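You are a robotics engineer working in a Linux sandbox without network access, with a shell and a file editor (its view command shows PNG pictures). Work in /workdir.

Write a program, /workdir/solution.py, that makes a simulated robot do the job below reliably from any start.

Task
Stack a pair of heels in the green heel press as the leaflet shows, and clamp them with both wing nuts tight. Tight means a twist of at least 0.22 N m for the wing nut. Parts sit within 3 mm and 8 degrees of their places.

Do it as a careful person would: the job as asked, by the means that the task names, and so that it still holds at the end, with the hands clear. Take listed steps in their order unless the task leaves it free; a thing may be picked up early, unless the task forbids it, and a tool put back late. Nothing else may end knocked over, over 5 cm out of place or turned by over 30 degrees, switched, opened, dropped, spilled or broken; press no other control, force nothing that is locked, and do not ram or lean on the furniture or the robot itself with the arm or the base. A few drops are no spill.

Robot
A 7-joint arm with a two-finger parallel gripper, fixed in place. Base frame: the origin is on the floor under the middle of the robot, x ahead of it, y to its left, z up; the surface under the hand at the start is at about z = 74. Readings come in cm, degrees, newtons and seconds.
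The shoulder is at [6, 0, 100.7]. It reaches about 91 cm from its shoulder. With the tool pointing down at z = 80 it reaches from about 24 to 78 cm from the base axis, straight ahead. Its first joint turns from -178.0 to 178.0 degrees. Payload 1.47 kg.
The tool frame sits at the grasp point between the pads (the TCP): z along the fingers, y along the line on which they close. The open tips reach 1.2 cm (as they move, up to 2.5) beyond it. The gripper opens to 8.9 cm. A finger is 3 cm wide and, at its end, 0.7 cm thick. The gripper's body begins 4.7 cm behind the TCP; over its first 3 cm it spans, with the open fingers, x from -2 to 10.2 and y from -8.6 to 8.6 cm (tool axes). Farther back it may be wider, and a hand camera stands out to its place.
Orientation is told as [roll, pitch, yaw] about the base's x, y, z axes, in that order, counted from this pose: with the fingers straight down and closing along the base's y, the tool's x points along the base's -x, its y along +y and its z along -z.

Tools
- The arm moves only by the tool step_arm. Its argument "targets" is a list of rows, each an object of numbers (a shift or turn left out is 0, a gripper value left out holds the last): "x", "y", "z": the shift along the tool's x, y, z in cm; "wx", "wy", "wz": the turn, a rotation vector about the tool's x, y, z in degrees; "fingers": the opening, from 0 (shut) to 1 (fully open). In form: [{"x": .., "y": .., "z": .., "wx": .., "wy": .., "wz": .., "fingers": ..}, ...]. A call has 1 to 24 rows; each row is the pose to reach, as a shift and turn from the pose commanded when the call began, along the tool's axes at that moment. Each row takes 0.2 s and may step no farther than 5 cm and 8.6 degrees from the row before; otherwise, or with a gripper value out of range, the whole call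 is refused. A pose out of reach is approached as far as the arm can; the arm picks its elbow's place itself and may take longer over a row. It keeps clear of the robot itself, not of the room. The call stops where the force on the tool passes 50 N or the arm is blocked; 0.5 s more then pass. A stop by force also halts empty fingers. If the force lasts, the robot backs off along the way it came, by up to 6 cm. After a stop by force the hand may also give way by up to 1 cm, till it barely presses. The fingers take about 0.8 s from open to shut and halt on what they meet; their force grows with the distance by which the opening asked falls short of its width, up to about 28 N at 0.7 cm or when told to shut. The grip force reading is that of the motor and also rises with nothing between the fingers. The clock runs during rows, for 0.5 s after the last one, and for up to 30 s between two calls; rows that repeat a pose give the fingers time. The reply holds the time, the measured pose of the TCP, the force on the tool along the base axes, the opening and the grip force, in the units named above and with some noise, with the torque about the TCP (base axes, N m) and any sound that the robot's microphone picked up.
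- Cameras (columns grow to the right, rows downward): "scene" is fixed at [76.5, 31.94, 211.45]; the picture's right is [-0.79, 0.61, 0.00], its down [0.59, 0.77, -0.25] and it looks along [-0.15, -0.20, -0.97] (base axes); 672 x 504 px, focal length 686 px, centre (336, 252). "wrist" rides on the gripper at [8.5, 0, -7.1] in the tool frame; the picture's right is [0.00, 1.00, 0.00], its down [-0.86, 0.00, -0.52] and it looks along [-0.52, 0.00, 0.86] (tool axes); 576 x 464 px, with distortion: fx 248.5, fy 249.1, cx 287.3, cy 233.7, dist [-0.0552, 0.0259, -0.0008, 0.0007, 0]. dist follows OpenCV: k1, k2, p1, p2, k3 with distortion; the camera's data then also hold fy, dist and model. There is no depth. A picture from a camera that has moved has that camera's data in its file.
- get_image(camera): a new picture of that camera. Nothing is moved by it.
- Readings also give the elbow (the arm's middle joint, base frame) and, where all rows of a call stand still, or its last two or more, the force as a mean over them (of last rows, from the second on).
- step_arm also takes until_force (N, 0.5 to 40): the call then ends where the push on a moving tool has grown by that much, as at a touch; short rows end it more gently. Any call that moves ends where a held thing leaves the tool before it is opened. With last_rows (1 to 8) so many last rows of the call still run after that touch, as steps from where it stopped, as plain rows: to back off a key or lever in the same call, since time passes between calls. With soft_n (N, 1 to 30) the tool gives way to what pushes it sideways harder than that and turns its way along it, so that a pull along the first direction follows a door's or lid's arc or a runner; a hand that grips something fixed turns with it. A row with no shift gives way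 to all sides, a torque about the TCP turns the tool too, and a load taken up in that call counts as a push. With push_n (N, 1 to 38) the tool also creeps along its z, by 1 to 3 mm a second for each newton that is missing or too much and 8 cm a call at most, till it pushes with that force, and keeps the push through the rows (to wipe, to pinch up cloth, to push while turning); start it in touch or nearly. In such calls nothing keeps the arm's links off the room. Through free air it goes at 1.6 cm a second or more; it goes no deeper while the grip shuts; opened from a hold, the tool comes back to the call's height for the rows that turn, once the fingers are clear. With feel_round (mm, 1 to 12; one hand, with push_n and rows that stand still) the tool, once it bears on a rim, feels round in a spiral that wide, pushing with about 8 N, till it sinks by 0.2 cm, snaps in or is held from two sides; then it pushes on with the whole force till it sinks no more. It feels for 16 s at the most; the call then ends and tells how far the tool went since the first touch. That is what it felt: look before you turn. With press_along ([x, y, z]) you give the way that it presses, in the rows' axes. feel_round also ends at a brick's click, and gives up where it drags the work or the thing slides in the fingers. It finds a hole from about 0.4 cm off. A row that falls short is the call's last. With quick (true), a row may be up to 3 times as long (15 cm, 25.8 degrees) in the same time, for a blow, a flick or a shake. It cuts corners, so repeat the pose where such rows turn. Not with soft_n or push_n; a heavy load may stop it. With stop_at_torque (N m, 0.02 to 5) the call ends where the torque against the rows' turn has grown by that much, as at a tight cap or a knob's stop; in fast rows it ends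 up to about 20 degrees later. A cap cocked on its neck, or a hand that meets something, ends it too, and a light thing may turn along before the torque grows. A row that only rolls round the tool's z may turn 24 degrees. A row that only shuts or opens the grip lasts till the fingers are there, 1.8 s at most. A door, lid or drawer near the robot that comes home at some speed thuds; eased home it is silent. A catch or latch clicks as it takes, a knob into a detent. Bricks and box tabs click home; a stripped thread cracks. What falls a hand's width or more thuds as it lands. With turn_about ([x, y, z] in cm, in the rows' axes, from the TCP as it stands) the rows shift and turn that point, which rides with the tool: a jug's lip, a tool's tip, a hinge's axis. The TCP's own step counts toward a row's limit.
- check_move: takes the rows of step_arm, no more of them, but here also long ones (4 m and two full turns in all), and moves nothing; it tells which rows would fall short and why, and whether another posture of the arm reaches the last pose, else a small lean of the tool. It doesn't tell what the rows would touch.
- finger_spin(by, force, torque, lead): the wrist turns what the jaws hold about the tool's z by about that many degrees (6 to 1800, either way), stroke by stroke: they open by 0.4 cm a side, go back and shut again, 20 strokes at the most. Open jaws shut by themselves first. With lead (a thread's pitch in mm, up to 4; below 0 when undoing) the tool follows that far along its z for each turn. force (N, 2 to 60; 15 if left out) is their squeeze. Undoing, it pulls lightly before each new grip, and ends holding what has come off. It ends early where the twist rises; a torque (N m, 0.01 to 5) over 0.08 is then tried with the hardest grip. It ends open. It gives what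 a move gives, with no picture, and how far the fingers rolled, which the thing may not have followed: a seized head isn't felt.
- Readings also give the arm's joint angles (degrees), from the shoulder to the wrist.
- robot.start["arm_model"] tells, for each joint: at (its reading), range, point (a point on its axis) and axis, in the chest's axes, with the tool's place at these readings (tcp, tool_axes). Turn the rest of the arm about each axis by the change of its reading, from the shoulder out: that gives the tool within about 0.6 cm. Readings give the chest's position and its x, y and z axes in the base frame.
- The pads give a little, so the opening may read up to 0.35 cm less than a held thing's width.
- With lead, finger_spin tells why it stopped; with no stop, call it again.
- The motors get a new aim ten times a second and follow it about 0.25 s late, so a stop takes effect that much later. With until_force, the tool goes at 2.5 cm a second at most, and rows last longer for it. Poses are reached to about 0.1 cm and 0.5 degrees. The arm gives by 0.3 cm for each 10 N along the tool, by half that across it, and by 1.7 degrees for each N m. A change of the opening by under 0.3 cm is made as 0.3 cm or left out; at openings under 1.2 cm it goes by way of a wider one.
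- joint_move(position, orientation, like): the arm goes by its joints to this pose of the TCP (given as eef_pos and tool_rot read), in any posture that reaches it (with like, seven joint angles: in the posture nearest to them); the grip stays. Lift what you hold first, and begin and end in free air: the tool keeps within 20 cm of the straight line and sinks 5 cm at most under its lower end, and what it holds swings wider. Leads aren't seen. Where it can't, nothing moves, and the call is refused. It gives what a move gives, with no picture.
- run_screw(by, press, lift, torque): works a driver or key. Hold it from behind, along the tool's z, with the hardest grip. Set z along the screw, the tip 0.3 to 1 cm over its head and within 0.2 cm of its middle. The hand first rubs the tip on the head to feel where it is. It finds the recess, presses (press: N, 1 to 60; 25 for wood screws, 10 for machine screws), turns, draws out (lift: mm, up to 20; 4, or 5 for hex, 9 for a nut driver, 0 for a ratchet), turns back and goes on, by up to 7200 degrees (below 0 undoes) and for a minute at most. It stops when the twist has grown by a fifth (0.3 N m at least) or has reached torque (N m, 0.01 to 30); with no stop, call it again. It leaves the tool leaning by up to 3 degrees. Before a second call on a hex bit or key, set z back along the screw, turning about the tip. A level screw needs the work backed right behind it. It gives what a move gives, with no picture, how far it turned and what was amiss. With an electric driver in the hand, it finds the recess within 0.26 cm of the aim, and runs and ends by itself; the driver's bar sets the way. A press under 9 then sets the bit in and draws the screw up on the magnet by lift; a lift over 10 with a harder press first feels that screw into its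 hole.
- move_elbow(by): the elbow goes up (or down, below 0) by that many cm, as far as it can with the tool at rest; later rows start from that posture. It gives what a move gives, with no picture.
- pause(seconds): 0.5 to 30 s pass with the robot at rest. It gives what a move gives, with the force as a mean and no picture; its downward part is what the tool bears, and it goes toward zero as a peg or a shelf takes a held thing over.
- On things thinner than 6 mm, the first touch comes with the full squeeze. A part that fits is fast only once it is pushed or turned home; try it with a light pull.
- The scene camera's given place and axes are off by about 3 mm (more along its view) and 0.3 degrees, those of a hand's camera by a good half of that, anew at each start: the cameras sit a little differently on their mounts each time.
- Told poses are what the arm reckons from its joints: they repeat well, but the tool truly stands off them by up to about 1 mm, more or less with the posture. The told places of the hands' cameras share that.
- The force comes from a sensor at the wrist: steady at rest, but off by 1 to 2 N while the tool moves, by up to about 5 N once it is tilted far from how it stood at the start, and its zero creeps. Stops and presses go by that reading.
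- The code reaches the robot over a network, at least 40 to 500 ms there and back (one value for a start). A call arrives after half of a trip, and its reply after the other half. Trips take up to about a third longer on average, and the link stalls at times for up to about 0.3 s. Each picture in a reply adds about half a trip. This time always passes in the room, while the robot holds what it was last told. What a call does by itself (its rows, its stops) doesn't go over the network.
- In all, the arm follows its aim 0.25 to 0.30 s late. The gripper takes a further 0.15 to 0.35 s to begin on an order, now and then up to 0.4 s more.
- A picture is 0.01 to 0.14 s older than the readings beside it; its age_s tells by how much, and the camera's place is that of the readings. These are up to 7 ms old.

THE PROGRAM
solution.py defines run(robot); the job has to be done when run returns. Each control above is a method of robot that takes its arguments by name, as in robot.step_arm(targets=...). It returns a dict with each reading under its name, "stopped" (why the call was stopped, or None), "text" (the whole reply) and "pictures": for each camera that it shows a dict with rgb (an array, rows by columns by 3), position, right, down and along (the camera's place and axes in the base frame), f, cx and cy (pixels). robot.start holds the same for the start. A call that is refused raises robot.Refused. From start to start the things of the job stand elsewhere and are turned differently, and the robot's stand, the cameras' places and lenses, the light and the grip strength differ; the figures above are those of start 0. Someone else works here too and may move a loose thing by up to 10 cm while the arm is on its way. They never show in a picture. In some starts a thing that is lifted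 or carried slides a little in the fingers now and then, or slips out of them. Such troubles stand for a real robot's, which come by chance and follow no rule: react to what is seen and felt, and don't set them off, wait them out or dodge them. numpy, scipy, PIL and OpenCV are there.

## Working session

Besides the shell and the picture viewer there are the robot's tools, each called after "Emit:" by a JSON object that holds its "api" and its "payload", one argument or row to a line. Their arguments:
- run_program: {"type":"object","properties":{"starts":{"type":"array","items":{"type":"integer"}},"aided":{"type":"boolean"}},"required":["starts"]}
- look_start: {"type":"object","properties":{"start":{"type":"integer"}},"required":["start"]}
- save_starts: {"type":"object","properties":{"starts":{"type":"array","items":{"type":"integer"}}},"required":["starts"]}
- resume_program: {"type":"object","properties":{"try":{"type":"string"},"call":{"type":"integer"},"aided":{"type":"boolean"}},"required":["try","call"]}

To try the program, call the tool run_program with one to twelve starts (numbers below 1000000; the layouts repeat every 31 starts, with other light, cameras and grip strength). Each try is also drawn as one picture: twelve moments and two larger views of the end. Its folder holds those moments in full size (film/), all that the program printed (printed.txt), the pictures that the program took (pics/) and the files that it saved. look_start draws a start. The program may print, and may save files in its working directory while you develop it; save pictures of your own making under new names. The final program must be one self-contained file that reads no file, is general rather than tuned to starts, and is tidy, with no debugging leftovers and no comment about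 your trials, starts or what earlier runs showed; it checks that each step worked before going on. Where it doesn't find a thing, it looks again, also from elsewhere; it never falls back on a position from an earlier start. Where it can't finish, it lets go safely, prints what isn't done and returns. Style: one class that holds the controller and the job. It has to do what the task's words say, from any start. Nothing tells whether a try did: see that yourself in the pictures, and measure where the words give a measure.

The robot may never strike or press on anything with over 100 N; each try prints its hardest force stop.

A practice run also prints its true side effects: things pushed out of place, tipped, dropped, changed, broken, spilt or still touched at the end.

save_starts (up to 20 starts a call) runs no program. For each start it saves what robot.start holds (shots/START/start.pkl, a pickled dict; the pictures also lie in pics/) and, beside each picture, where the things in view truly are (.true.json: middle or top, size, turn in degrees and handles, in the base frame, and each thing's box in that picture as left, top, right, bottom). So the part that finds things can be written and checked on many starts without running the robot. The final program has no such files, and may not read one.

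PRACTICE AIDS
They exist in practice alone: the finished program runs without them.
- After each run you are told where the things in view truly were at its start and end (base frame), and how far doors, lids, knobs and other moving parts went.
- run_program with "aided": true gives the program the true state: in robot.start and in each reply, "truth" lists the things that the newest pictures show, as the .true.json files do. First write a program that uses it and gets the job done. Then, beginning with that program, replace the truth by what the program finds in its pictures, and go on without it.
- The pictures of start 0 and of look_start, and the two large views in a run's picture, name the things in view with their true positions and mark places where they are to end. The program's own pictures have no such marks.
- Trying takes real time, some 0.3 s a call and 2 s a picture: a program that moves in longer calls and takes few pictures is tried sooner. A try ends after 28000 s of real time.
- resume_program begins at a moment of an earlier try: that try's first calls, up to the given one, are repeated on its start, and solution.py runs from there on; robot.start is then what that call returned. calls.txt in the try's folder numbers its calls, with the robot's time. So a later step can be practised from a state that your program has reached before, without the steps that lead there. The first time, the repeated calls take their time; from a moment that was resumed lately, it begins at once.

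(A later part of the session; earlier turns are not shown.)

Emit:
{"api": "run_program", "payload": {
  "starts": [106,107,108,111,112,113],
  "aided": true
}}

```text
start 106: the program ran to its end; ended at 2042 s after 877 calls; force stops 0; side effects: none; picture: runs/034_start106/film.png
truly, at the start (base frame, cm): dark lift middle [59.5, 26.2, 74.4], turned 7.0 degrees; dark lift middle [72.7, -19.5, 74.4], turned -99.0 degrees; pale lift middle [42.8, -7.4, 74.4], turned 99.0 degrees; pale lift middle [66.9, 18.4, 74.4], turned -93.0 degrees; oxblood lift middle [50.1, -20.3, 74.4], turned -126.0 degrees; oxblood lift middle [49.6, 19.1, 74.4], turned 20.0 degrees; tan lift middle [63.9, -22.1, 74.4], turned -66.0 degrees; tan lift middle [41.5, 13.2, 74.4], turned -28.0 degrees; rubber top piece middle [69.6, 33.4, 74.4], turned 70.0 degrees; rubber top piece middle [53.2, -11.0, 74.4], turned -114.0 degrees; wooden caul middle [70.1, 2.1, 75.8], turned -91.0 degrees; pressure bar middle [76.2, 2.0, 75.6], turned -91.0 degrees; wing nut middle [49.2, 0.8, 74.8], turned -97.0 degrees; wing nut middle [54.5, -1.5, 74.8], turned 108.0 degrees; bar rest middle [72.9, 2.0, 74.6], turned -91.0 degrees
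truly, at the end (base frame, cm): dark lift middle [62.0, 6.0, 76.0], turned -90.0 degrees; dark lift middle [62.0, -2.0, 76.0], turned 90.0 degrees; pale lift middle [61.9, 6.0, 76.8], turned -90.0 degrees; pale lift middle [61.9, -2.0, 76.8], turned -91.0 degrees; oxblood lift middle [61.7, 6.0, 77.6], turned -90.0 degrees; oxblood lift middle [61.7, -2.0, 77.6], turned -91.0 degrees; tan lift middle [61.5, 6.0, 78.4], turned -90.0 degrees; rubber top piece middle [61.4, 6.0, 79.2], turned -87.0 degrees; rubber top piece middle [61.5, -2.0, 79.2], turned -91.0 degrees; wooden caul middle [61.5, 2.0, 80.2], turned -90.0 degrees; pressure bar middle [61.5, 2.0, 81.2], turned 90.0 degrees; wing nut middle [61.5, 12.5, 83.4], turned -67.0 degrees; wing nut middle [48.2, -17.3, 75.2], turned -76.0 degrees; bar rest middle [72.9, 2.0, 74.6], turned -91.0 degrees
Trying again: dropped on purpose.
Trying again: the fingers missed the oxblood lift.
Trying again: dropped on purpose.
Trying again: dropped on purpose.
Trying again: the tan lift is no longer where it was.
Trying again: there was no room to grip the tan lift.
Trying again: dropped on purpose.
Trying again: the fingers missed the rubber top piece.
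Trying again: the fingers met something beside the rubber top piece.
Trying again: the fingers missed the rubber top piece.
Trying again: dropped on purpose.
Trying again: the wing nut slipped out of the fingers.
Trying again: dropped on purpose.
Stopped: could not put each wing nut in place. Not in place: wing nut. The heels are not clamped.

start 107: the program ran to its end; ended at 2030 s after 988 calls; force stops 0; side effects: none; picture: runs/034_start107/film.png
truly, at the start (base frame, cm): dark lift middle [81.3, 0.8, 74.4], turned -10.0 degrees; dark lift middle [36.6, -10.0, 74.4], turned 87.0 degrees; pale lift middle [40.6, 14.4, 74.4], turned -150.0 degrees; pale lift middle [71.5, -1.7, 74.4], turned 28.0 degrees; oxblood lift middle [25.9, -18.1, 74.4], turned 20.0 degrees; oxblood lift middle [67.9, 15.8, 74.4], turned 115.0 degrees; tan lift middle [57.5, 19.1, 74.4], turned -99.0 degrees; tan lift middle [36.3, -2.2, 74.4], turned -108.0 degrees; rubber top piece middle [72.0, -10.0, 74.4], turned -170.0 degrees; rubber top piece middle [42.2, 23.9, 74.4], turned 24.0 degrees; wooden caul middle [63.4, -9.7, 75.7], turned -171.0 degrees; pressure bar middle [53.6, -16.5, 75.6], turned 178.0 degrees; wing nut middle [77.1, -19.6, 74.8], turned -117.0 degrees; wing nut middle [24.9, -11.8, 74.8], turned -8.0 degrees
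truly, at the end (base frame, cm): dark lift middle [56.0, -1.9, 76.0], turned 180.0 degrees; dark lift middle [48.0, -2.0, 76.0], turned -179.0 degrees; pale lift middle [48.0, -1.8, 76.8], turned -179.0 degrees; pale lift middle [56.0, -1.8, 76.8], turned 180.0 degrees; oxblood lift middle [48.0, -1.7, 77.6], turned -179.0 degrees; oxblood lift middle [56.0, -1.7, 77.6], turned -180.0 degrees; tan lift middle [56.0, -1.5, 78.4], turned -180.0 degrees; tan lift middle [48.0, -1.5, 78.4], turned -179.0 degrees; rubber top piece middle [48.0, -1.4, 79.2], turned -179.0 degrees; rubber top piece middle [56.0, -1.4, 79.2], turned -180.0 degrees; wooden caul middle [52.0, -1.5, 80.2], turned 0.0 degrees; pressure bar middle [52.1, -1.5, 81.2], turned 180.0 degrees; wing nut middle [62.5, -1.5, 82.7], turned -58.0 degrees; wing nut middle [41.5, -1.5, 82.7], turned 121.0 degrees; bar rest middle [53.7, -13.2, 74.6], turned 178.0 degrees; leaflet middle [51.7, -29.9, 87.3], turned 179.0 degrees
Trying again: dropped on purpose.
Trying again: dropped on purpose.
Trying again: dropped on purpose.
Trying again: the wooden caul slipped out of the fingers.
Trying again: dropped on purpose.
Trying again: dropped on purpose.
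Trying again: the wing nut slipped out of the fingers.
Trying again: the wing nut slipped out of the fingers.
Trying again: dropped on purpose.

start 108: the program ran to its end; ended at 1946 s after 842 calls; force stops 0; side effects: none; picture: runs/034_start108/film.png
truly, at the start (base frame, cm): dark lift middle [65.0, 7.9, 74.4], turned -15.0 degrees; dark lift middle [28.4, -12.4, 74.4], turned -166.0 degrees; pale lift middle [41.6, 6.1, 74.4], turned -80.0 degrees; pale lift middle [48.9, 25.5, 74.4], turned -97.0 degrees; oxblood lift middle [54.5, 14.5, 74.4], turned -25.0 degrees; oxblood lift middle [78.4, -17.4, 74.4], turned -152.0 degrees; tan lift middle [70.4, -13.1, 74.4], turned -177.0 degrees; tan lift middle [39.3, 20.2, 74.4], turned 50.0 degrees; rubber top piece middle [70.2, 26.1, 74.4], turned -146.0 degrees; rubber top piece middle [77.7, -0.6, 74.4], turned 21.0 degrees; wooden caul middle [60.9, 12.8, 75.2], turned -171.0 degrees; pressure bar middle [52.4, -16.9, 75.6], turned -179.0 degrees; wing nut middle [68.9, -3.7, 74.8], turned -105.0 degrees; wing nut middle [40.2, -8.7, 74.8], turned 76.0 degrees; leaflet middle [52.0, -29.6, 87.3], turned -180.0 degrees; bar rest middle [52.4, -13.6, 74.6], turned -179.0 degrees
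truly, at the end (base frame, cm): dark lift middle [48.0, -2.0, 76.0], turned 180.0 degrees; dark lift middle [56.1, -2.0, 76.0], turned 0.0 degrees; pale lift middle [56.0, -1.9, 76.8], turned -180.0 degrees; pale lift middle [48.1, -1.8, 76.8], turned 180.0 degrees; oxblood lift middle [48.0, -1.7, 77.6], turned -180.0 degrees; oxblood lift middle [56.1, -1.7, 77.6], turned 180.0 degrees; tan lift middle [56.0, -1.5, 78.4], turned 0.0 degrees; tan lift middle [48.0, -1.5, 78.4], turned 180.0 degrees; rubber top piece middle [56.0, -1.4, 79.2], turned 180.0 degrees; rubber top piece middle [44.7, -2.0, 77.7], turned 156.0 degrees; wooden caul middle [34.9, 30.0, 74.6], turned -150.0 degrees; pressure bar middle [52.4, -16.9, 75.6], turned -179.0 degrees; wing nut middle [68.9, -3.7, 74.8], turned -105.0 degrees; wing nut middle [40.2, -8.7, 74.8], turned 76.0 degrees; bar rest middle [52.4, -13.6, 74.6], turned -179.0 degrees; leaflet middle [52.0, -29.6, 87.3], turned -180.0 degrees
Trying again: dropped on purpose.
Trying again: the fingers missed the dark lift.
Trying again: dropped on purpose.
Trying again: dropped on purpose.
Trying again: dropped on purpose.
Trying again: dropped on purpose.
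Trying again: no rubber top piece was found.
Trying again: no rubber top piece was found.
Trying again: no rubber top piece was found.
Trying again: no rubber top piece was found.
Trying again: no rubber top piece was found.
 2232, in recover
    if s.tries>6: raise Stop('too many mishaps')
                  ^^^^^^^^^^^^^^^^^^^^^^^^^^^^^^
<run_path>.Stop: too many mishaps

start 111: the program ran to its end; ended at 1489 s after 651 calls; force stops 0; side effects: hp nut1 is still touched; picture: runs/034_start111/film.png
truly, at the start (base frame, cm): dark lift middle [70.8, 19.8, 74.4], turned -9.0 degrees; dark lift middle [63.4, -21.2, 74.4], turned 129.0 degrees; pale lift middle [53.8, -12.6, 74.4], turned 100.0 degrees; pale lift middle [36.6, 10.0, 74.4], turned 124.0 degrees; oxblood lift middle [39.4, -23.7, 74.4], turned 104.0 degrees; oxblood lift middle [50.0, 27.2, 74.4], turned -7.0 degrees; tan lift middle [52.9, 9.3, 74.4], turned -109.0 degrees; tan lift middle [38.1, -13.3, 74.4], turned -60.0 degrees; rubber top piece middle [43.0, 19.1, 74.4], turned -157.0 degrees; rubber top piece middle [53.0, -2.4, 74.4], turned 58.0 degrees; wooden caul middle [53.3, 20.4, 75.1], turned 15.0 degrees; pressure bar middle [76.0, -2.7, 75.6], turned -96.0 degrees; wing nut middle [68.8, 34.4, 74.8], turned 135.0 degrees; wing nut middle [54.8, -26.1, 74.8], turned -161.0 degrees; right toe half middle [49.2, 40.9, 76.2], turned -90.0 degrees; cone spindle middle [50.0, 62.4, 76.6], turned 90.0 degrees
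truly, at the end (base frame, cm): dark lift middle [62.0, 6.0, 76.0], turned -88.0 degrees; dark lift middle [62.0, -2.0, 76.0], turned -89.0 degrees; pale lift middle [61.9, -2.0, 76.8], turned -89.0 degrees; pale lift middle [61.8, 6.0, 76.8], turned -88.0 degrees; oxblood lift middle [61.8, 6.0, 77.6], turned -89.0 degrees; oxblood lift middle [61.7, -2.0, 77.6], turned -89.0 degrees; tan lift middle [61.6, 6.0, 78.4], turned -89.0 degrees; tan lift middle [61.6, -2.0, 78.4], turned -89.0 degrees; rubber top piece middle [61.4, -2.0, 79.2], turned -89.0 degrees; rubber top piece middle [61.5, 6.0, 79.2], turned -89.0 degrees; wooden caul middle [61.5, 2.0, 80.2], turned 90.0 degrees; pressure bar middle [61.6, 2.0, 81.2], turned 90.0 degrees; wing nut middle [67.3, 10.8, 75.4], turned 120.0 degrees; wing nut middle [57.7, -28.8, 94.3], turned -107.0 degrees; bar rest middle [72.7, -2.4, 74.6], turned -96.0 degrees
Trying again: dropped on purpose.
Trying again: dropped on purpose.
Trying again: the fingers missed the rubber top piece.
Trying again: dropped on purpose.
Trying again: dropped on purpose.
Trying again: dropped on purpose.
Trying again: the wing nut slipped out of the fingers.
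Trying again: the wing nut slipped out of the fingers.
Trying again: dropped on purpose.
Trying again: there is no free place for the wing nut.
Trying again: there is no free place for the wing nut.
Trying again: there is no free place for the wing nut.
Trying again: there is no free place for the wing nut.
 2232, in recover
    if s.tries>6: raise Stop('too many mishaps')
                  ^^^^^^^^^^^^^^^^^^^^^^^^^^^^^^
<run_path>.Stop: too many mishaps

start 112: the program ran to its end; ended at 2269 s after 1043 calls; force stops 0; side effects: none; picture: runs/034_start112/film.png
truly, at the start (base frame, cm): dark lift middle [56.1, 34.9, 74.4], turned -95.0 degrees; dark lift middle [70.0, -14.9, 74.4], turned -178.0 degrees; pale lift middle [54.4, -13.0, 74.4], turned 105.0 degrees; pale lift middle [67.1, 30.1, 74.4], turned 23.0 degrees; oxblood lift middle [55.2, -21.5, 74.4], turned -90.0 degrees; oxblood lift middle [40.1, 11.7, 74.4], turned 97.0 degrees; tan lift middle [45.0, 19.3, 74.4], turned 175.0 degrees; tan lift middle [34.3, -16.0, 74.4], turned -160.0 degrees; rubber top piece middle [58.2, 21.8, 74.4], turned 69.0 degrees; rubber top piece middle [67.7, 21.9, 74.4], turned -108.0 degrees; wooden caul middle [43.6, -1.9, 74.6], turned -12.0 degrees; pressure bar middle [75.9, 2.5, 75.6], turned -84.0 degrees; wing nut middle [54.6, 8.2, 74.8], turned 52.0 degrees; wing nut middle [73.0, -24.8, 74.8], turned 86.0 degrees
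truly, at the end (base frame, cm): dark lift middle [62.0, -2.0, 76.0], turned -90.0 degrees; dark lift middle [62.0, 6.0, 76.0], turned -90.0 degrees; pale lift middle [61.8, 6.0, 76.8], turned -91.0 degrees; pale lift middle [61.9, -2.0, 76.8], turned -90.0 degrees; oxblood lift middle [61.7, -2.0, 77.6], turned 90.0 degrees; oxblood lift middle [61.7, 6.0, 77.6], turned -91.0 degrees; tan lift middle [61.6, -2.0, 78.4], turned -88.0 degrees; tan lift middle [61.5, 6.0, 78.4], turned -91.0 degrees; rubber top piece middle [61.5, 6.0, 79.2], turned -88.0 degrees; rubber top piece middle [61.5, -2.0, 79.2], turned -88.0 degrees; wooden caul middle [61.4, 2.0, 80.2], turned -90.0 degrees; pressure bar middle [61.5, 2.0, 81.2], turned -90.0 degrees; wing nut middle [61.5, 12.5, 82.7], turned -43.0 degrees; wing nut middle [61.5, -8.5, 82.7], turned -66.0 degrees; bar rest middle [72.7, 2.2, 74.6], turned -84.0 degrees; leaflet middle [89.6, 2.0, 87.3], turned -90.0 degrees
Trying again: dropped on purpose.
Trying again: dropped on purpose.
Trying again: dropped on purpose.
Trying again: dropped on purpose.
Trying again: dropped on purpose.
Trying again: dropped on purpose.
Trying again: dropped on purpose.
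Trying again: dropped on purpose.
Trying again: the fingers missed the wing nut.
Trying again: dropped on purpose.

start 113: the program ran to its end; ended at 1398 s after 694 calls; force stops 0; side effects: none; picture: runs/034_start113/film.png
truly, at the start (base frame, cm): dark lift middle [70.3, 18.3, 74.4], turned -93.0 degrees; dark lift middle [36.7, -12.7, 74.4], turned -108.0 degrees; pale lift middle [36.2, 14.8, 74.4], turned 9.0 degrees; pale lift middle [70.7, -5.0, 74.4], turned -149.0 degrees; oxblood lift middle [28.3, 15.6, 74.4], turned -102.0 degrees; oxblood lift middle [71.3, -14.8, 74.4], turned 43.0 degrees; tan lift middle [25.9, -4.4, 74.4], turned 139.0 degrees; tan lift middle [34.7, -3.7, 74.4], turned 170.0 degrees; rubber top piece middle [67.3, 3.8, 74.4], turned -53.0 degrees; rubber top piece middle [32.2, 4.5, 74.4], turned 76.0 degrees; wooden caul middle [53.8, 15.2, 74.6], turned 148.0 degrees; pressure bar middle [50.9, -20.7, 75.6], turned -178.0 degrees; wing nut middle [81.7, -2.8, 74.8], turned -126.0 degrees; wing nut middle [23.7, -12.0, 74.8], turned -65.0 degrees
truly, at the end (base frame, cm): dark lift middle [48.1, -7.0, 76.0], turned -180.0 degrees; dark lift middle [56.0, -7.0, 76.0], turned 0.0 degrees; pale lift middle [56.0, -6.8, 76.8], turned -178.0 degrees; pale lift middle [48.0, -6.8, 76.8], turned -180.0 degrees; oxblood lift middle [56.0, -6.7, 77.6], turned 180.0 degrees; oxblood lift middle [48.0, -6.7, 77.6], turned -179.0 degrees; tan lift middle [48.0, -6.6, 78.4], turned 180.0 degrees; tan lift middle [56.0, -6.6, 78.4], turned 180.0 degrees; rubber top piece middle [56.0, -6.5, 79.2], turned 180.0 degrees; rubber top piece middle [48.0, -6.4, 79.2], turned -179.0 degrees; wooden caul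 middle [52.1, -6.5, 80.2], turned -180.0 degrees; pressure bar middle [52.0, -6.5, 81.2], turned -180.0 degrees; wing nut middle [41.5, -6.5, 83.4], turned -90.0 degrees; wing nut middle [62.5, -6.5, 83.4], turned 76.0 degrees; bar rest middle [51.7, -17.4, 74.6], turned -177.0 degrees; leaflet middle [52.1, -34.2, 87.3], turned 180.0 degrees
Trying again: dropped on purpose.
Trying again: dropped on purpose.
Trying again: dropped on purpose.
Trying again: the wing nut is no longer where it was.
Trying again: dropped on purpose.
Stopped: could not put each wing nut in place. Not in place: nothing. The heels are not clamped.
```

```bash
cd /workdir; cat > nl.sh <<'EOF'
#!/bin/bash
# usage: nl.sh RUN FROMPATTERN  : the story of a run from the first match on
grep -vE "#[0-9]+ (join|pict|step)" runs/$1/log.txt | sed -n "/$2/,\$p" | grep -vE "hunt starts|on purpose|stroke" | sed 's/wing nut/nut/g; s/ cpu [0-9]*//; s/  */ /g; s/final //' | cut -c1-${W:-175} | head -${N:-70}
EOF
chmod +x nl.sh; ./nl.sh 034_start113 "FETCH wing"
```

```text
FETCH nut at call 381
 grasp nut (82.77 -3.56 75.00 y-125.9 t90.0) tool y-36 lean 55 span 4.4 open 5.9 cost 1 True err [ 0.14 -0.08 0.2 ] yaw -126/-126.0 tilt 90/90
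 grip nut [-0.06 0.02 3.38] up [-0.59 0. -0.8 ] x [0.01 1. 0. ] shift 0.13 True agree 0.84 err [ 0.1 -0.16 0.08] yaw -126/-126.0 tilt 92/90
 set down (55.00 10.00 74.00 y-120.0 t0.0)
FETCH nut at call 400
 grasp nut (55.10 10.01 74.08 y-120.3 t0.0) tool y60 lean 0 span 1.6 open 3.1 cost -10 True err [ 0.1 -0.09 0.03] yaw -120/-120.0 tilt 0/0
 grip nut [0.06 0.1 2.83] up [-0.02 0. -1. ] x [-1. 0. 0.02] shift 0.13 True agree 0.91 err [ 0.08 -0.01 0.05] yaw -120/-120.0 tilt 1/0
DROP nut [3.29 3.89 5.98] [-8.59 1.19 18.28]
SOUND 416 heard: thud
HUNT nut views 4 False 0.48 False call 430
HUNT FAILED 430
FETCH nut at call 430
 grasp nut (24.92 -11.54 74.96 y-65.3 t90.0) tool y-155 lean 0 span 4.4 open 5.9 cost 27 True err [ 0.17 -0.02 0.16] yaw -65/-65.0 tilt 90/90
 grip nut [-0.97 -0.06 1.63] up [ 1. -0.02 0.01] x [-0.02 -1. -0. ] shift 0.12 True agree 0.70 err [ 0.07 -0.14 0.14] yaw -65/-64.0 tilt 91/90
 set down (52.50 10.00 74.00 y-45.0 t0.0)
FETCH nut at call 447
 grasp nut (52.48 9.88 74.08 y135.1 t0.0) tool y135 lean 0 span 1.6 open 3.1 cost -10 True err [ 0.08 -0.12 0.03] yaw 135/-45.0 tilt 0/0
 grip nut [ 0.03 -0.01 2.82] up [-0.02 0.02 -1. ] x [ 1. -0.01 -0.02] shift 0.09 True agree 0.82 err [ 0.12 -0.07 0.15] yaw 136/-45.0 tilt 2/0
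 grip nut [ 0.06 -0.04 2.8 ] up [-0.02 0.02 -1. ] x [ 1. 0.02 -0.02] shift 0.08 True agree 0.86 err [ 0.08 -0.05 0.14] yaw 147/-32.0 tilt 0/2
 feel [-0.02, 0.02, -0.33] dz -0.35 stopped in row 3: it sank and bears again, or is held from t
FETCH nut at call 470
MISHAP the nut is no longer where it was
FETCH nut at call 475
 grasp nut (68.95 0.65 74.00 y-118.2 t0.0) tool y62 lean 0 span 1.6 open 3.1 cost 20 True err [-0.05 0.25 -0.05] yaw -118/-135.0 tilt 0/180
 grip nut [0. 0. 2.87] up [-0. 0. -1.] x [-1. 0. -0.] shift 0.00 False agree 0.36 err [ 0.16 0.2 -0.09] yaw -118/-136.0 tilt 0/180
 set down (55.00 10.00 74.00 y-120.0 t0.0)
FETCH nut at call 493
 grasp nut (55.24 9.54 74.00 y43.3 t0.0) tool y43 lean 0 span 1.6 open 3.1 cost -20 True err [ 0.34 -0.36 -0.05] yaw 43/-139.0 tilt 0/180
 grip nut [0. 0. 2.87] up [ 0. 0. -1.] x [ 1. -0. -0.] shift 0.00 False agree 0.40 err [ 0.04 -0.02 -0.05] yaw 43/-140.0 tilt 0/179
 set down (55.00 10.00 74.00 y45.0 t0.0)
FETCH nut at call 515
 grasp nut (56.03 8.72 75.33 y-138.5 t121.0) tool y-48 lean 63 span 4.4 open 5.9 cost 21 True err [ 0.38 -0.54 -0.46] yaw -138/-138.0 tilt 121/180
 grip nut [0.22 0. 3.12] up [-0.85 -0. -0.53] x [-0. 1. 0.] shift 0.00 False agree 0.39 err [ 0.48 -0.52 -0.42] yaw -138/-139.0 tilt 121/180
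 set down (52.50 10.00 74.00 y-120.0 t0.0)
FETCH nut at call 535
 grasp nut (52.54 9.94 75.43 y-117.8 t121.0) tool y-28 lean 63 span 4.4 open 5.9 cost 16 True err [ 0.17 -0.1 0.03] yaw -118/-119.0 tilt 121/120
 grip nut [0.21 0.02 3.17] up [-0.83 -0.01 -0.56] x [-0.01 1. 0. ] shift 0.08 True agree 0.82 err [ 0.19 -0.07 0.06] yaw -118/-119.0 tilt 118/120
 set down (50.00 20.00 74.00 y-120.0 t0.0)
FETCH nut at call 558
 grasp nut (50.14 19.83 74.09 y60.1 t0.0) tool y60 lean 0 span 1.6 open 3.1 cost -10 True err [ 0.14 -0.07 0.04] yaw 60/-120.0 tilt 0/0
 grip nut [0.14 0.08 2.84] up [-0.02 0.01 -1. ] x [ 1. -0.01 -0.02] shift 0.18 True agree 0.85 err [0.19 0.02 0.13] yaw 60/-120.0 tilt 1/1
DROP nut [ 0.24 -0.6 1.43] [ 1.25 -2.73 0.63]
FETCH nut at call 588
 grasp nut (42.59 -19.70 75.38 y-41.1 t121.0) tool y0 lean 60 span 2.0 open 3.5 cost 71 False err [ 0.15 -0.14 -0.01] yaw -41/139.0 tilt 121/120
 grip nut [ 0.41 -0.69 2.45] up [-0.78 0.58 -0.23] x [0.32 0.69 0.65] shift 0.78 False agree 0.54 err [0.36 0.52 0.6 ] yaw -44/179.0 tilt 124/90
 set down (52.50 10.00 74.00 y-45.0 t0.0)
FETCH nut at call 621
 grasp nut (50.78 8.65 75.33 y7.5 t121.0) tool y-83 lean 0 span 4.4 open 5.9 cost 54 False err [ 0.11 -0.03 -0.07] yaw 7/-173.0 tilt 121/120
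 grip nut [-0.82 -0.03 1.13] up [ 0.86 -0.02 0.51] x [-0.02 -1. -0. ] shift 0.10 False agree 0.83 err [ 0.14 -0.04 0.09] yaw 8/-173.0 tilt 121/119
 set down (51.64 10.49 75.33 y60.0 t121.0)
FETCH nut at call 649
 grasp nut (51.73 10.45 75.32 y59.8 t121.0) tool y150 lean 63 span 4.4 open 5.9 cost 12 True err [ 0.09 -0.05 -0.07] yaw 60/-121.0 tilt 121/120
 grip nut [ 0.3 -0.07 3.18] up [-0.81 -0. -0.59] x [-0. 1. 0.] shift 0.20 True agree 0.81 err [ 0.07 -0.07 0.13] yaw 60/-121.0 tilt 118/119
 set down (52.50 10.00 74.00 y45.0 t0.0)
FETCH nut at call 668
 grasp nut (52.56 9.95 74.09 y45.8 t0.0) tool y-134 lean 0 span 1.6 open 3.1 cost -10 True err [ 0.16 -0.05 0.04] yaw 46/-134.0 tilt 0/0
 grip nut [ 0.06 -0.08 2.79] up [-0.02 -0.01 -1. ] x [-1. -0. 0.02] shift 0.15 True agree 0.81 err [ 0.04 -0.11 0.13] yaw 46/-134.0 tilt 2/0
 grip nut [-0.06 -0.02 2.75] up [-0.02 -0. -1. ] x [-1. 0. 0.02] shift 0.16 True agree 0.84 err [ 0.1 -0.03 0.13] yaw -35/144.0 tilt 1/1
 grip nut [ 0.03 -0.02 2.75] up [-0.02 0.01 -1. ] x [-1. 0. 0.02] shift 0.09 True agree 0.83 err [-0.03 -0.05 0.13] yaw -36/144.0 tilt 1/2
 feel [-0.09, -0.05, -0.32] dz -0.34 stopped in row 3: it sank and bears again, or is held from t
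MISHAP could not put each nut in place
END
```

```bash
cd /workdir && N=75 ./nl.sh 034_start106 "FETCH wing" | grep -v "^FETCH"
```

```text
 grasp nut (50.21 0.71 74.91 y-96.8 t90.0) tool y-7 lean 45 span 4.4 open 5.9 cost 3 True err [-0.13 0.05 0.11] yaw -97/-97.0 tilt 90/90
 grip nut [0.16 0.04 3.08] up [-0.73 -0. -0.69] x [-0. 1. -0.] shift 0.11 True agree 0.86 err [-0.15 -0.01 -0.04] yaw -97/-97.0 tilt 91/90
 set down (45.00 12.50 74.00 y-60.0 t0.0)
 grasp nut (44.93 12.66 74.00 y120.5 t0.0) tool y-60 lean 0 span 1.6 open 3.1 cost -4 True err [-0.17 -0.04 -0.05] yaw 120/-59.0 tilt 0/0
 grip nut [-0.01 0.08 2.82] up [-0.02 0.03 -1. ] x [-1. 0.01 0.02] shift 0.16 True agree 0.79 err [-0.16 0.04 -0.09] yaw 120/-59.0 tilt 2/0
DROP nut [-2.66 3.51 5.49] [ -0.81 -10.88 17.51]
SOUND 581 heard: thud
 grasp nut (63.79 18.76 75.33 y26.4 t121.0) tool y90 lean 0 span 4.1 open 5.6 cost 70 False err [-0.18 0.08 -0.06] yaw 26/27.0 tilt 121/120
 grip nut [ 0.43 -0.38 0.97] up [-0.59 0.37 0.71] x [ 0.41 0.9 -0.13] shift 0.61 False agree 0.55 err [-0.2 0.03 -0.07] yaw 25/92.0 tilt 135/120
 set down (47.24 20.96 75.33 y15.0 t121.0)
 grasp nut (46.07 19.87 75.32 y77.7 t121.0) tool y-12 lean 0 span 4.4 open 5.9 cost 54 False err [-0.27 0.06 -0.07] yaw 78/78.0 tilt 121/120
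 grip nut [-0.89 0.01 1.09] up [0.87 0.03 0.49] x [ 0.04 -1. 0. ] shift 0.17 False agree 0.85 err [-0.18 0.01 -0.05] yaw 75/77.0 tilt 120/118
 set down (47.24 20.96 75.33 y15.0 t121.0)
 grasp nut (47.10 20.70 75.32 y17.3 t121.0) tool y107 lean 63 span 4.4 open 5.9 cost 35 True err [-0.2 0.06 -0.07] yaw 17/17.0 tilt 121/120
 grip nut [ 0.24 -0.01 3.16] up [-0.83 -0.02 -0.56] x [-0.02 1. -0.01] shift 0.12 True agree 0.82 err [-0.11 0.08 0.01] yaw 17/16.0 tilt 119/120
 set down (47.50 22.50 74.00 y15.0 t0.0)
 grasp nut (47.47 22.78 73.99 y16.7 t0.0) tool y17 lean 0 span 1.6 open 3.1 cost -10 True err [-0.13 -0.02 -0.06] yaw 17/17.0 tilt 0/0
 grip nut [-0.03 -0.04 2.79] up [-0.01 0.02 -1. ] x [ 1. 0. -0.01] shift 0.12 True agree 0.79 err [-0.21 -0.05 -0.07] yaw 16/17.0 tilt 2/0
 grip nut [ 0.19 -0.02 2.75] up [-0.01 0.02 -1. ] x [ 1. 0.01 -0.01] shift 0.23 True agree 0.84 err [-0.08 0.05 -0.01] yaw 167/168.0 tilt 0/2
 grip nut [ 0.2 -0. 2.67] up [-0.01 0.02 -1. ] x [ 1. 0.01 -0.01] shift 0.09 True agree 0.85 err [-0.2 0.07 0.05] yaw 168/168.0 tilt 0/2
 feel [0.0, -0.02, -0.06] dz -0.06 stopped in row 3: it sank and bears again, or is held from t
 grasp nut (53.22 -1.86 74.95 y109.1 t90.0) tool y-165 lean 0 span 4.4 open 5.9 cost 71 False err [-0.2 0.02 0.15] yaw 109/108.0 tilt 90/90
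 grip nut [ 0.24 -0.09 1.5 ] up [-1. 0.06 -0.01] x [0.06 1. 0.02] shift 0.33 False agree 0.68 err [-0.35 -0.03 0.27] yaw 108/109.0 tilt 90/90
 set down (46.39 -15.30 74.80 y105.0 t90.0)
 grasp nut (46.79 -15.13 75.32 y105.9 t121.0) tool y16 lean 0 span 4.4 open 5.9 cost 54 False err [-0.16 0.04 -0.07] yaw 106/106.0 tilt 121/120
 grip nut [-0.8 -0.02 1.05] up [ 0.86 -0. 0.51] x [-0. -1. -0.] shift 0.14 False agree 0.82 err [-0.23 0.01 -0.01] yaw 106/106.0 tilt 121/120
 set down (47.24 -18.46 75.33 y165.0 t121.0)
 grasp nut (47.21 -18.35 75.31 y165.6 t121.0) tool y-104 lean 63 span 4.4 open 5.9 cost 42 True err [-0.15 0.01 -0.09] yaw 166/165.0 tilt 121/120
MISHAP the nut slipped out of the fingers
 grasp nut (47.22 -18.09 75.33 y164.9 t121.0) tool y75 lean 0 span 4.4 open 5.9 cost 55 False err [-0.12 0.06 -0.06] yaw 165/165.0 tilt 121/120
 grip nut [-0.8 -0.01 1.07] up [ 0.87 -0.03 0.5 ] x [-0.03 -1. -0.01] shift 0.19 False agree 0.85 err [-0.12 0.05 0.07] yaw 167/166.0 tilt 119/119
 set down (47.99 -18.36 75.33 y-150.0 t121.0)
 grasp nut (47.99 -18.34 75.32 y-150.8 t121.0) tool y-61 lean 63 span 4.4 open 5.9 cost 17 True err [-0.09 0.02 -0.07] yaw -151/-151.0 tilt 121/120
 grip nut [0.18 0.06 3.2 ] up [-0.83 0. -0.56] x [ 0.01 1. -0. ] shift 0.11 True agree 0.78 err [-0.08 -0.05 -0.11] yaw -151/-151.0 tilt 119/119
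 set down (47.50 -15.00 74.00 y-150.0 t0.0)
 grasp nut (47.42 -14.89 73.99 y29.6 t0.0) tool y-150 lean 0 span 1.6 open 3.1 cost -9 True err [-0.18 0.11 -0.06] yaw 30/-150.0 tilt 0/0
 grip nut [0.01 0.07 2.77] up [-0.01 0. -1. ] x [-1. -0. 0.01] shift 0.15 True agree 0.88 err [-0.16 0.04 0.07] yaw 30/-150.0 tilt 1/0
DROP nut [-0.05 -0.04 1.79] [ 2.26 -2.73 0.19]
 grasp nut (61.81 -16.84 75.33 y15.5 t121.0) tool y-74 lean 0 span 4.4 open 5.9 cost 54 False err [-0.12 0.11 -0.06] yaw 16/16.0 tilt 121/120
 grip nut [-0.88 0.08 1.04] up [0.87 0.01 0.5 ] x [ 0.01 -1. 0. ] shift 0.19 False agree 0.79 err [-0.11 0.04 0.03] yaw 15/15.0 tilt 120/119
 set down (50.96 -17.24 75.33 y-75.0 t121.0)
 grasp nut (50.85 -17.35 75.34 y-74.2 t121.0) tool y16 lean 63 span 4.4 open 5.9 cost 26 True err [-0.1 0.08 -0.05] yaw -74/-74.0 tilt 121/120
 grip nut [-0.17 0. 3.6 ] up [-0.8 -0.01 -0.6 ] x [-0. 1. -0.] shift 0.62 True agree 0.82 err [ 0.09 0.04 -0.56] yaw -75/-75.0 tilt 115/119
 set down (47.50 -17.50 74.00 y-75.0 t0.0)
MISHAP could not put each nut in place
END
```

```bash
cd /workdir && N=200 ./nl.sh 034_start111 "FETCH wing" | tail -22 | head -17; N=200 ./nl.sh 034_start108 "FETCH rubber" | grep -vE "^ (grip|feel)" | head -12; grep -h "HUNT" runs/034*/log.txt | grep -v FAILED | awk '{for(i=1;i<=NF;i++) if($i=="cpu") printf "%s:%s ",$2,$(i-1)}'; echo; grep -h -B14 -E "MISHAP the fingers (missed|met)" runs/034*/log.txt | grep -E "grasp|MISHAP" | cut -c1-175
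```

```text
 try: f()
 ~^^
 File "solution.py", line 2116, in run
 self.work()
 ~~~~~~~~~^^
 File "solution.py", line 2110, in work
 self.persist(self.screw_on if kind == NUT else lambda: self.stack(kind),
 ~~~~~~~~~~~~^^^^^^^^^^^^^^^^^^^^^^^^^^^^^^^^^^^^^^^^^^^^^^^^^^^^^^^^^^^^
 lambda: not self.needed(kind), f"put each {kind} in place")
 ^^^^^^^^^^^^^^^^^^^^^^^^^^^^^^^^^^^^^^^^^^^^^^^^^^^^^^^^^^^
 File "solution.py", line 2229, in persist
 s.tries=0; return super().persist(step,done,aim)
 ~~~~~~~~~~~~~~~^^^^^^^^^^^^^^^
 File "solution.py", line 2085, in persist
 self.recover()
 ~~~~~~~~~~~~^^
 File "solution.py", line 2232, in recover
FETCH rubber top piece at call 456
 grasp rubber top piece (70.22 26.13 73.99 y-145.8 t0.0) tool y34 lean 0 span 4.7 open 6.2 cost 20 True err [ 0.05 -0.01 -0.01] yaw -146/-146.0 tilt 0/0
DROP rubber top piece [-0.05 -0.11 1.8 ] [ 3.51 -1.42 0.49]
HUNT rubber top piece views 4 (56.08 -1.38 78.77 y179.6 t1.0) 0.49 err [ 0.08 -0.02 -0.02] yaw 180/180.0 tilt 1/0 call 485
FETCH rubber top piece at call 485
 grasp rubber top piece (77.79 -0.59 73.99 y20.5 t0.0) tool y21 lean 12 span 4.7 open 6.2 cost 25 True err [ 0.07 0.06 -0.01] yaw 21/21.0 tilt 0/0
DROP rubber top piece [-0.63 -0.14 1.38] [ 6.74 -0.75 -1.58]
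HUNT rubber top piece views 4 False 0.32 False call 519
HUNT FAILED 519
FETCH rubber top piece at call 519
HUNT rubber top piece views 4 False 0.39 False call 558
HUNT FAILED 558
dark:0.74 oxblood:0.78 tan:0.74 tan:0.73 rubber:0.53 rubber:0.48 rubber:0.52 rubber:0.52 pale:0.81 oxblood:0.79 wooden:0.80 wing:0.48 dark:0.68 dark:0.35 dark:0.59 pale:0.71 tan:0.73 rubber:0.49 rubber:0.32 rubber:0.39 rubber:0.28 rubber:0.32 rubber:0.36 rubber:0.29 rubber:0.28 rubber:0.41 rubber:0.30 rubber:0.29 rubber:0.41 rubber:0.27 rubber:0.29 rubber:0.40 rubber:0 rubber:0.29 dark:0.76 oxblood:0.74 rubber:0.72 rubber:0.65 rubber:0.69 wing:0.59 wing:0.63 dark:0.78 pale:0.78 pale:0.81 oxblood:0.78 rubber:0.68 pressure:0.85 wing:0.80 dark:0.74 oxblood:0.71 wing:0.48 
  grasp oxblood lift (49.69 -20.04 73.98 y-126.0 t0.0) tool y-126 lean 0 span 5.2 open 6.7 cost -10 final True err [-0.16  0.09 -0.02] yaw -126/-126.0 tilt 0/0
MISHAP the fingers missed the oxblood lift
  grasp rubber top piece (62.34 3.25 77.52 y-100.6 t61.2) tool y-105 lean 46 span 2.7 open 3.4 cost 83 final False err [-0.16  0.    0.01] yaw -101/-106.0 tilt 61/65
MISHAP the fingers missed the rubber top piece
  grasp rubber top piece (62.93 1.92 77.00 y-34.3 t65.0) tool y45 lean 60 span 2.0 open 2.7 cost 88 final False err [-0.44 -0.22 -0.36] yaw -34/-104.0 tilt 65/48
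MISHAP the fingers met something beside the rubber top piece
  grasp rubber top piece (63.25 2.64 77.13 y-96.8 t29.8) tool y120 lean 45 span 3.7 open 4.8 cost 100 final False err [-0.11 -0.04 -0.03] yaw -97/-104.0 tilt 30/49
MISHAP the fingers missed the rubber top piece
  grasp dark lift (45.62 -3.18 78.52 y172.4 t89.5) tool y-75 lean 30 span 3.7 open 5.2 cost 76 final False err [0.07 0.04 0.04] yaw 172/7.0 tilt 90/90
MISHAP the fingers missed the dark lift
  grasp rubber top piece (42.87 19.07 73.99 y-156.6 t0.0) tool y23 lean 0 span 4.7 open 6.2 cost 22 final True err [-0.11 -0.08 -0.01] yaw -157/-157.0 tilt 0/0
MISHAP the fingers missed the rubber top piece
  grasp wing nut (53.71 8.89 74.84 y53.2 t90.0) tool y0 lean 0 span 3.3 open 4.8 cost 102 final False err [ 0.03 -0.    0.04] yaw 53/53.0 tilt 90/90
MISHAP the fingers missed the wing nut
```

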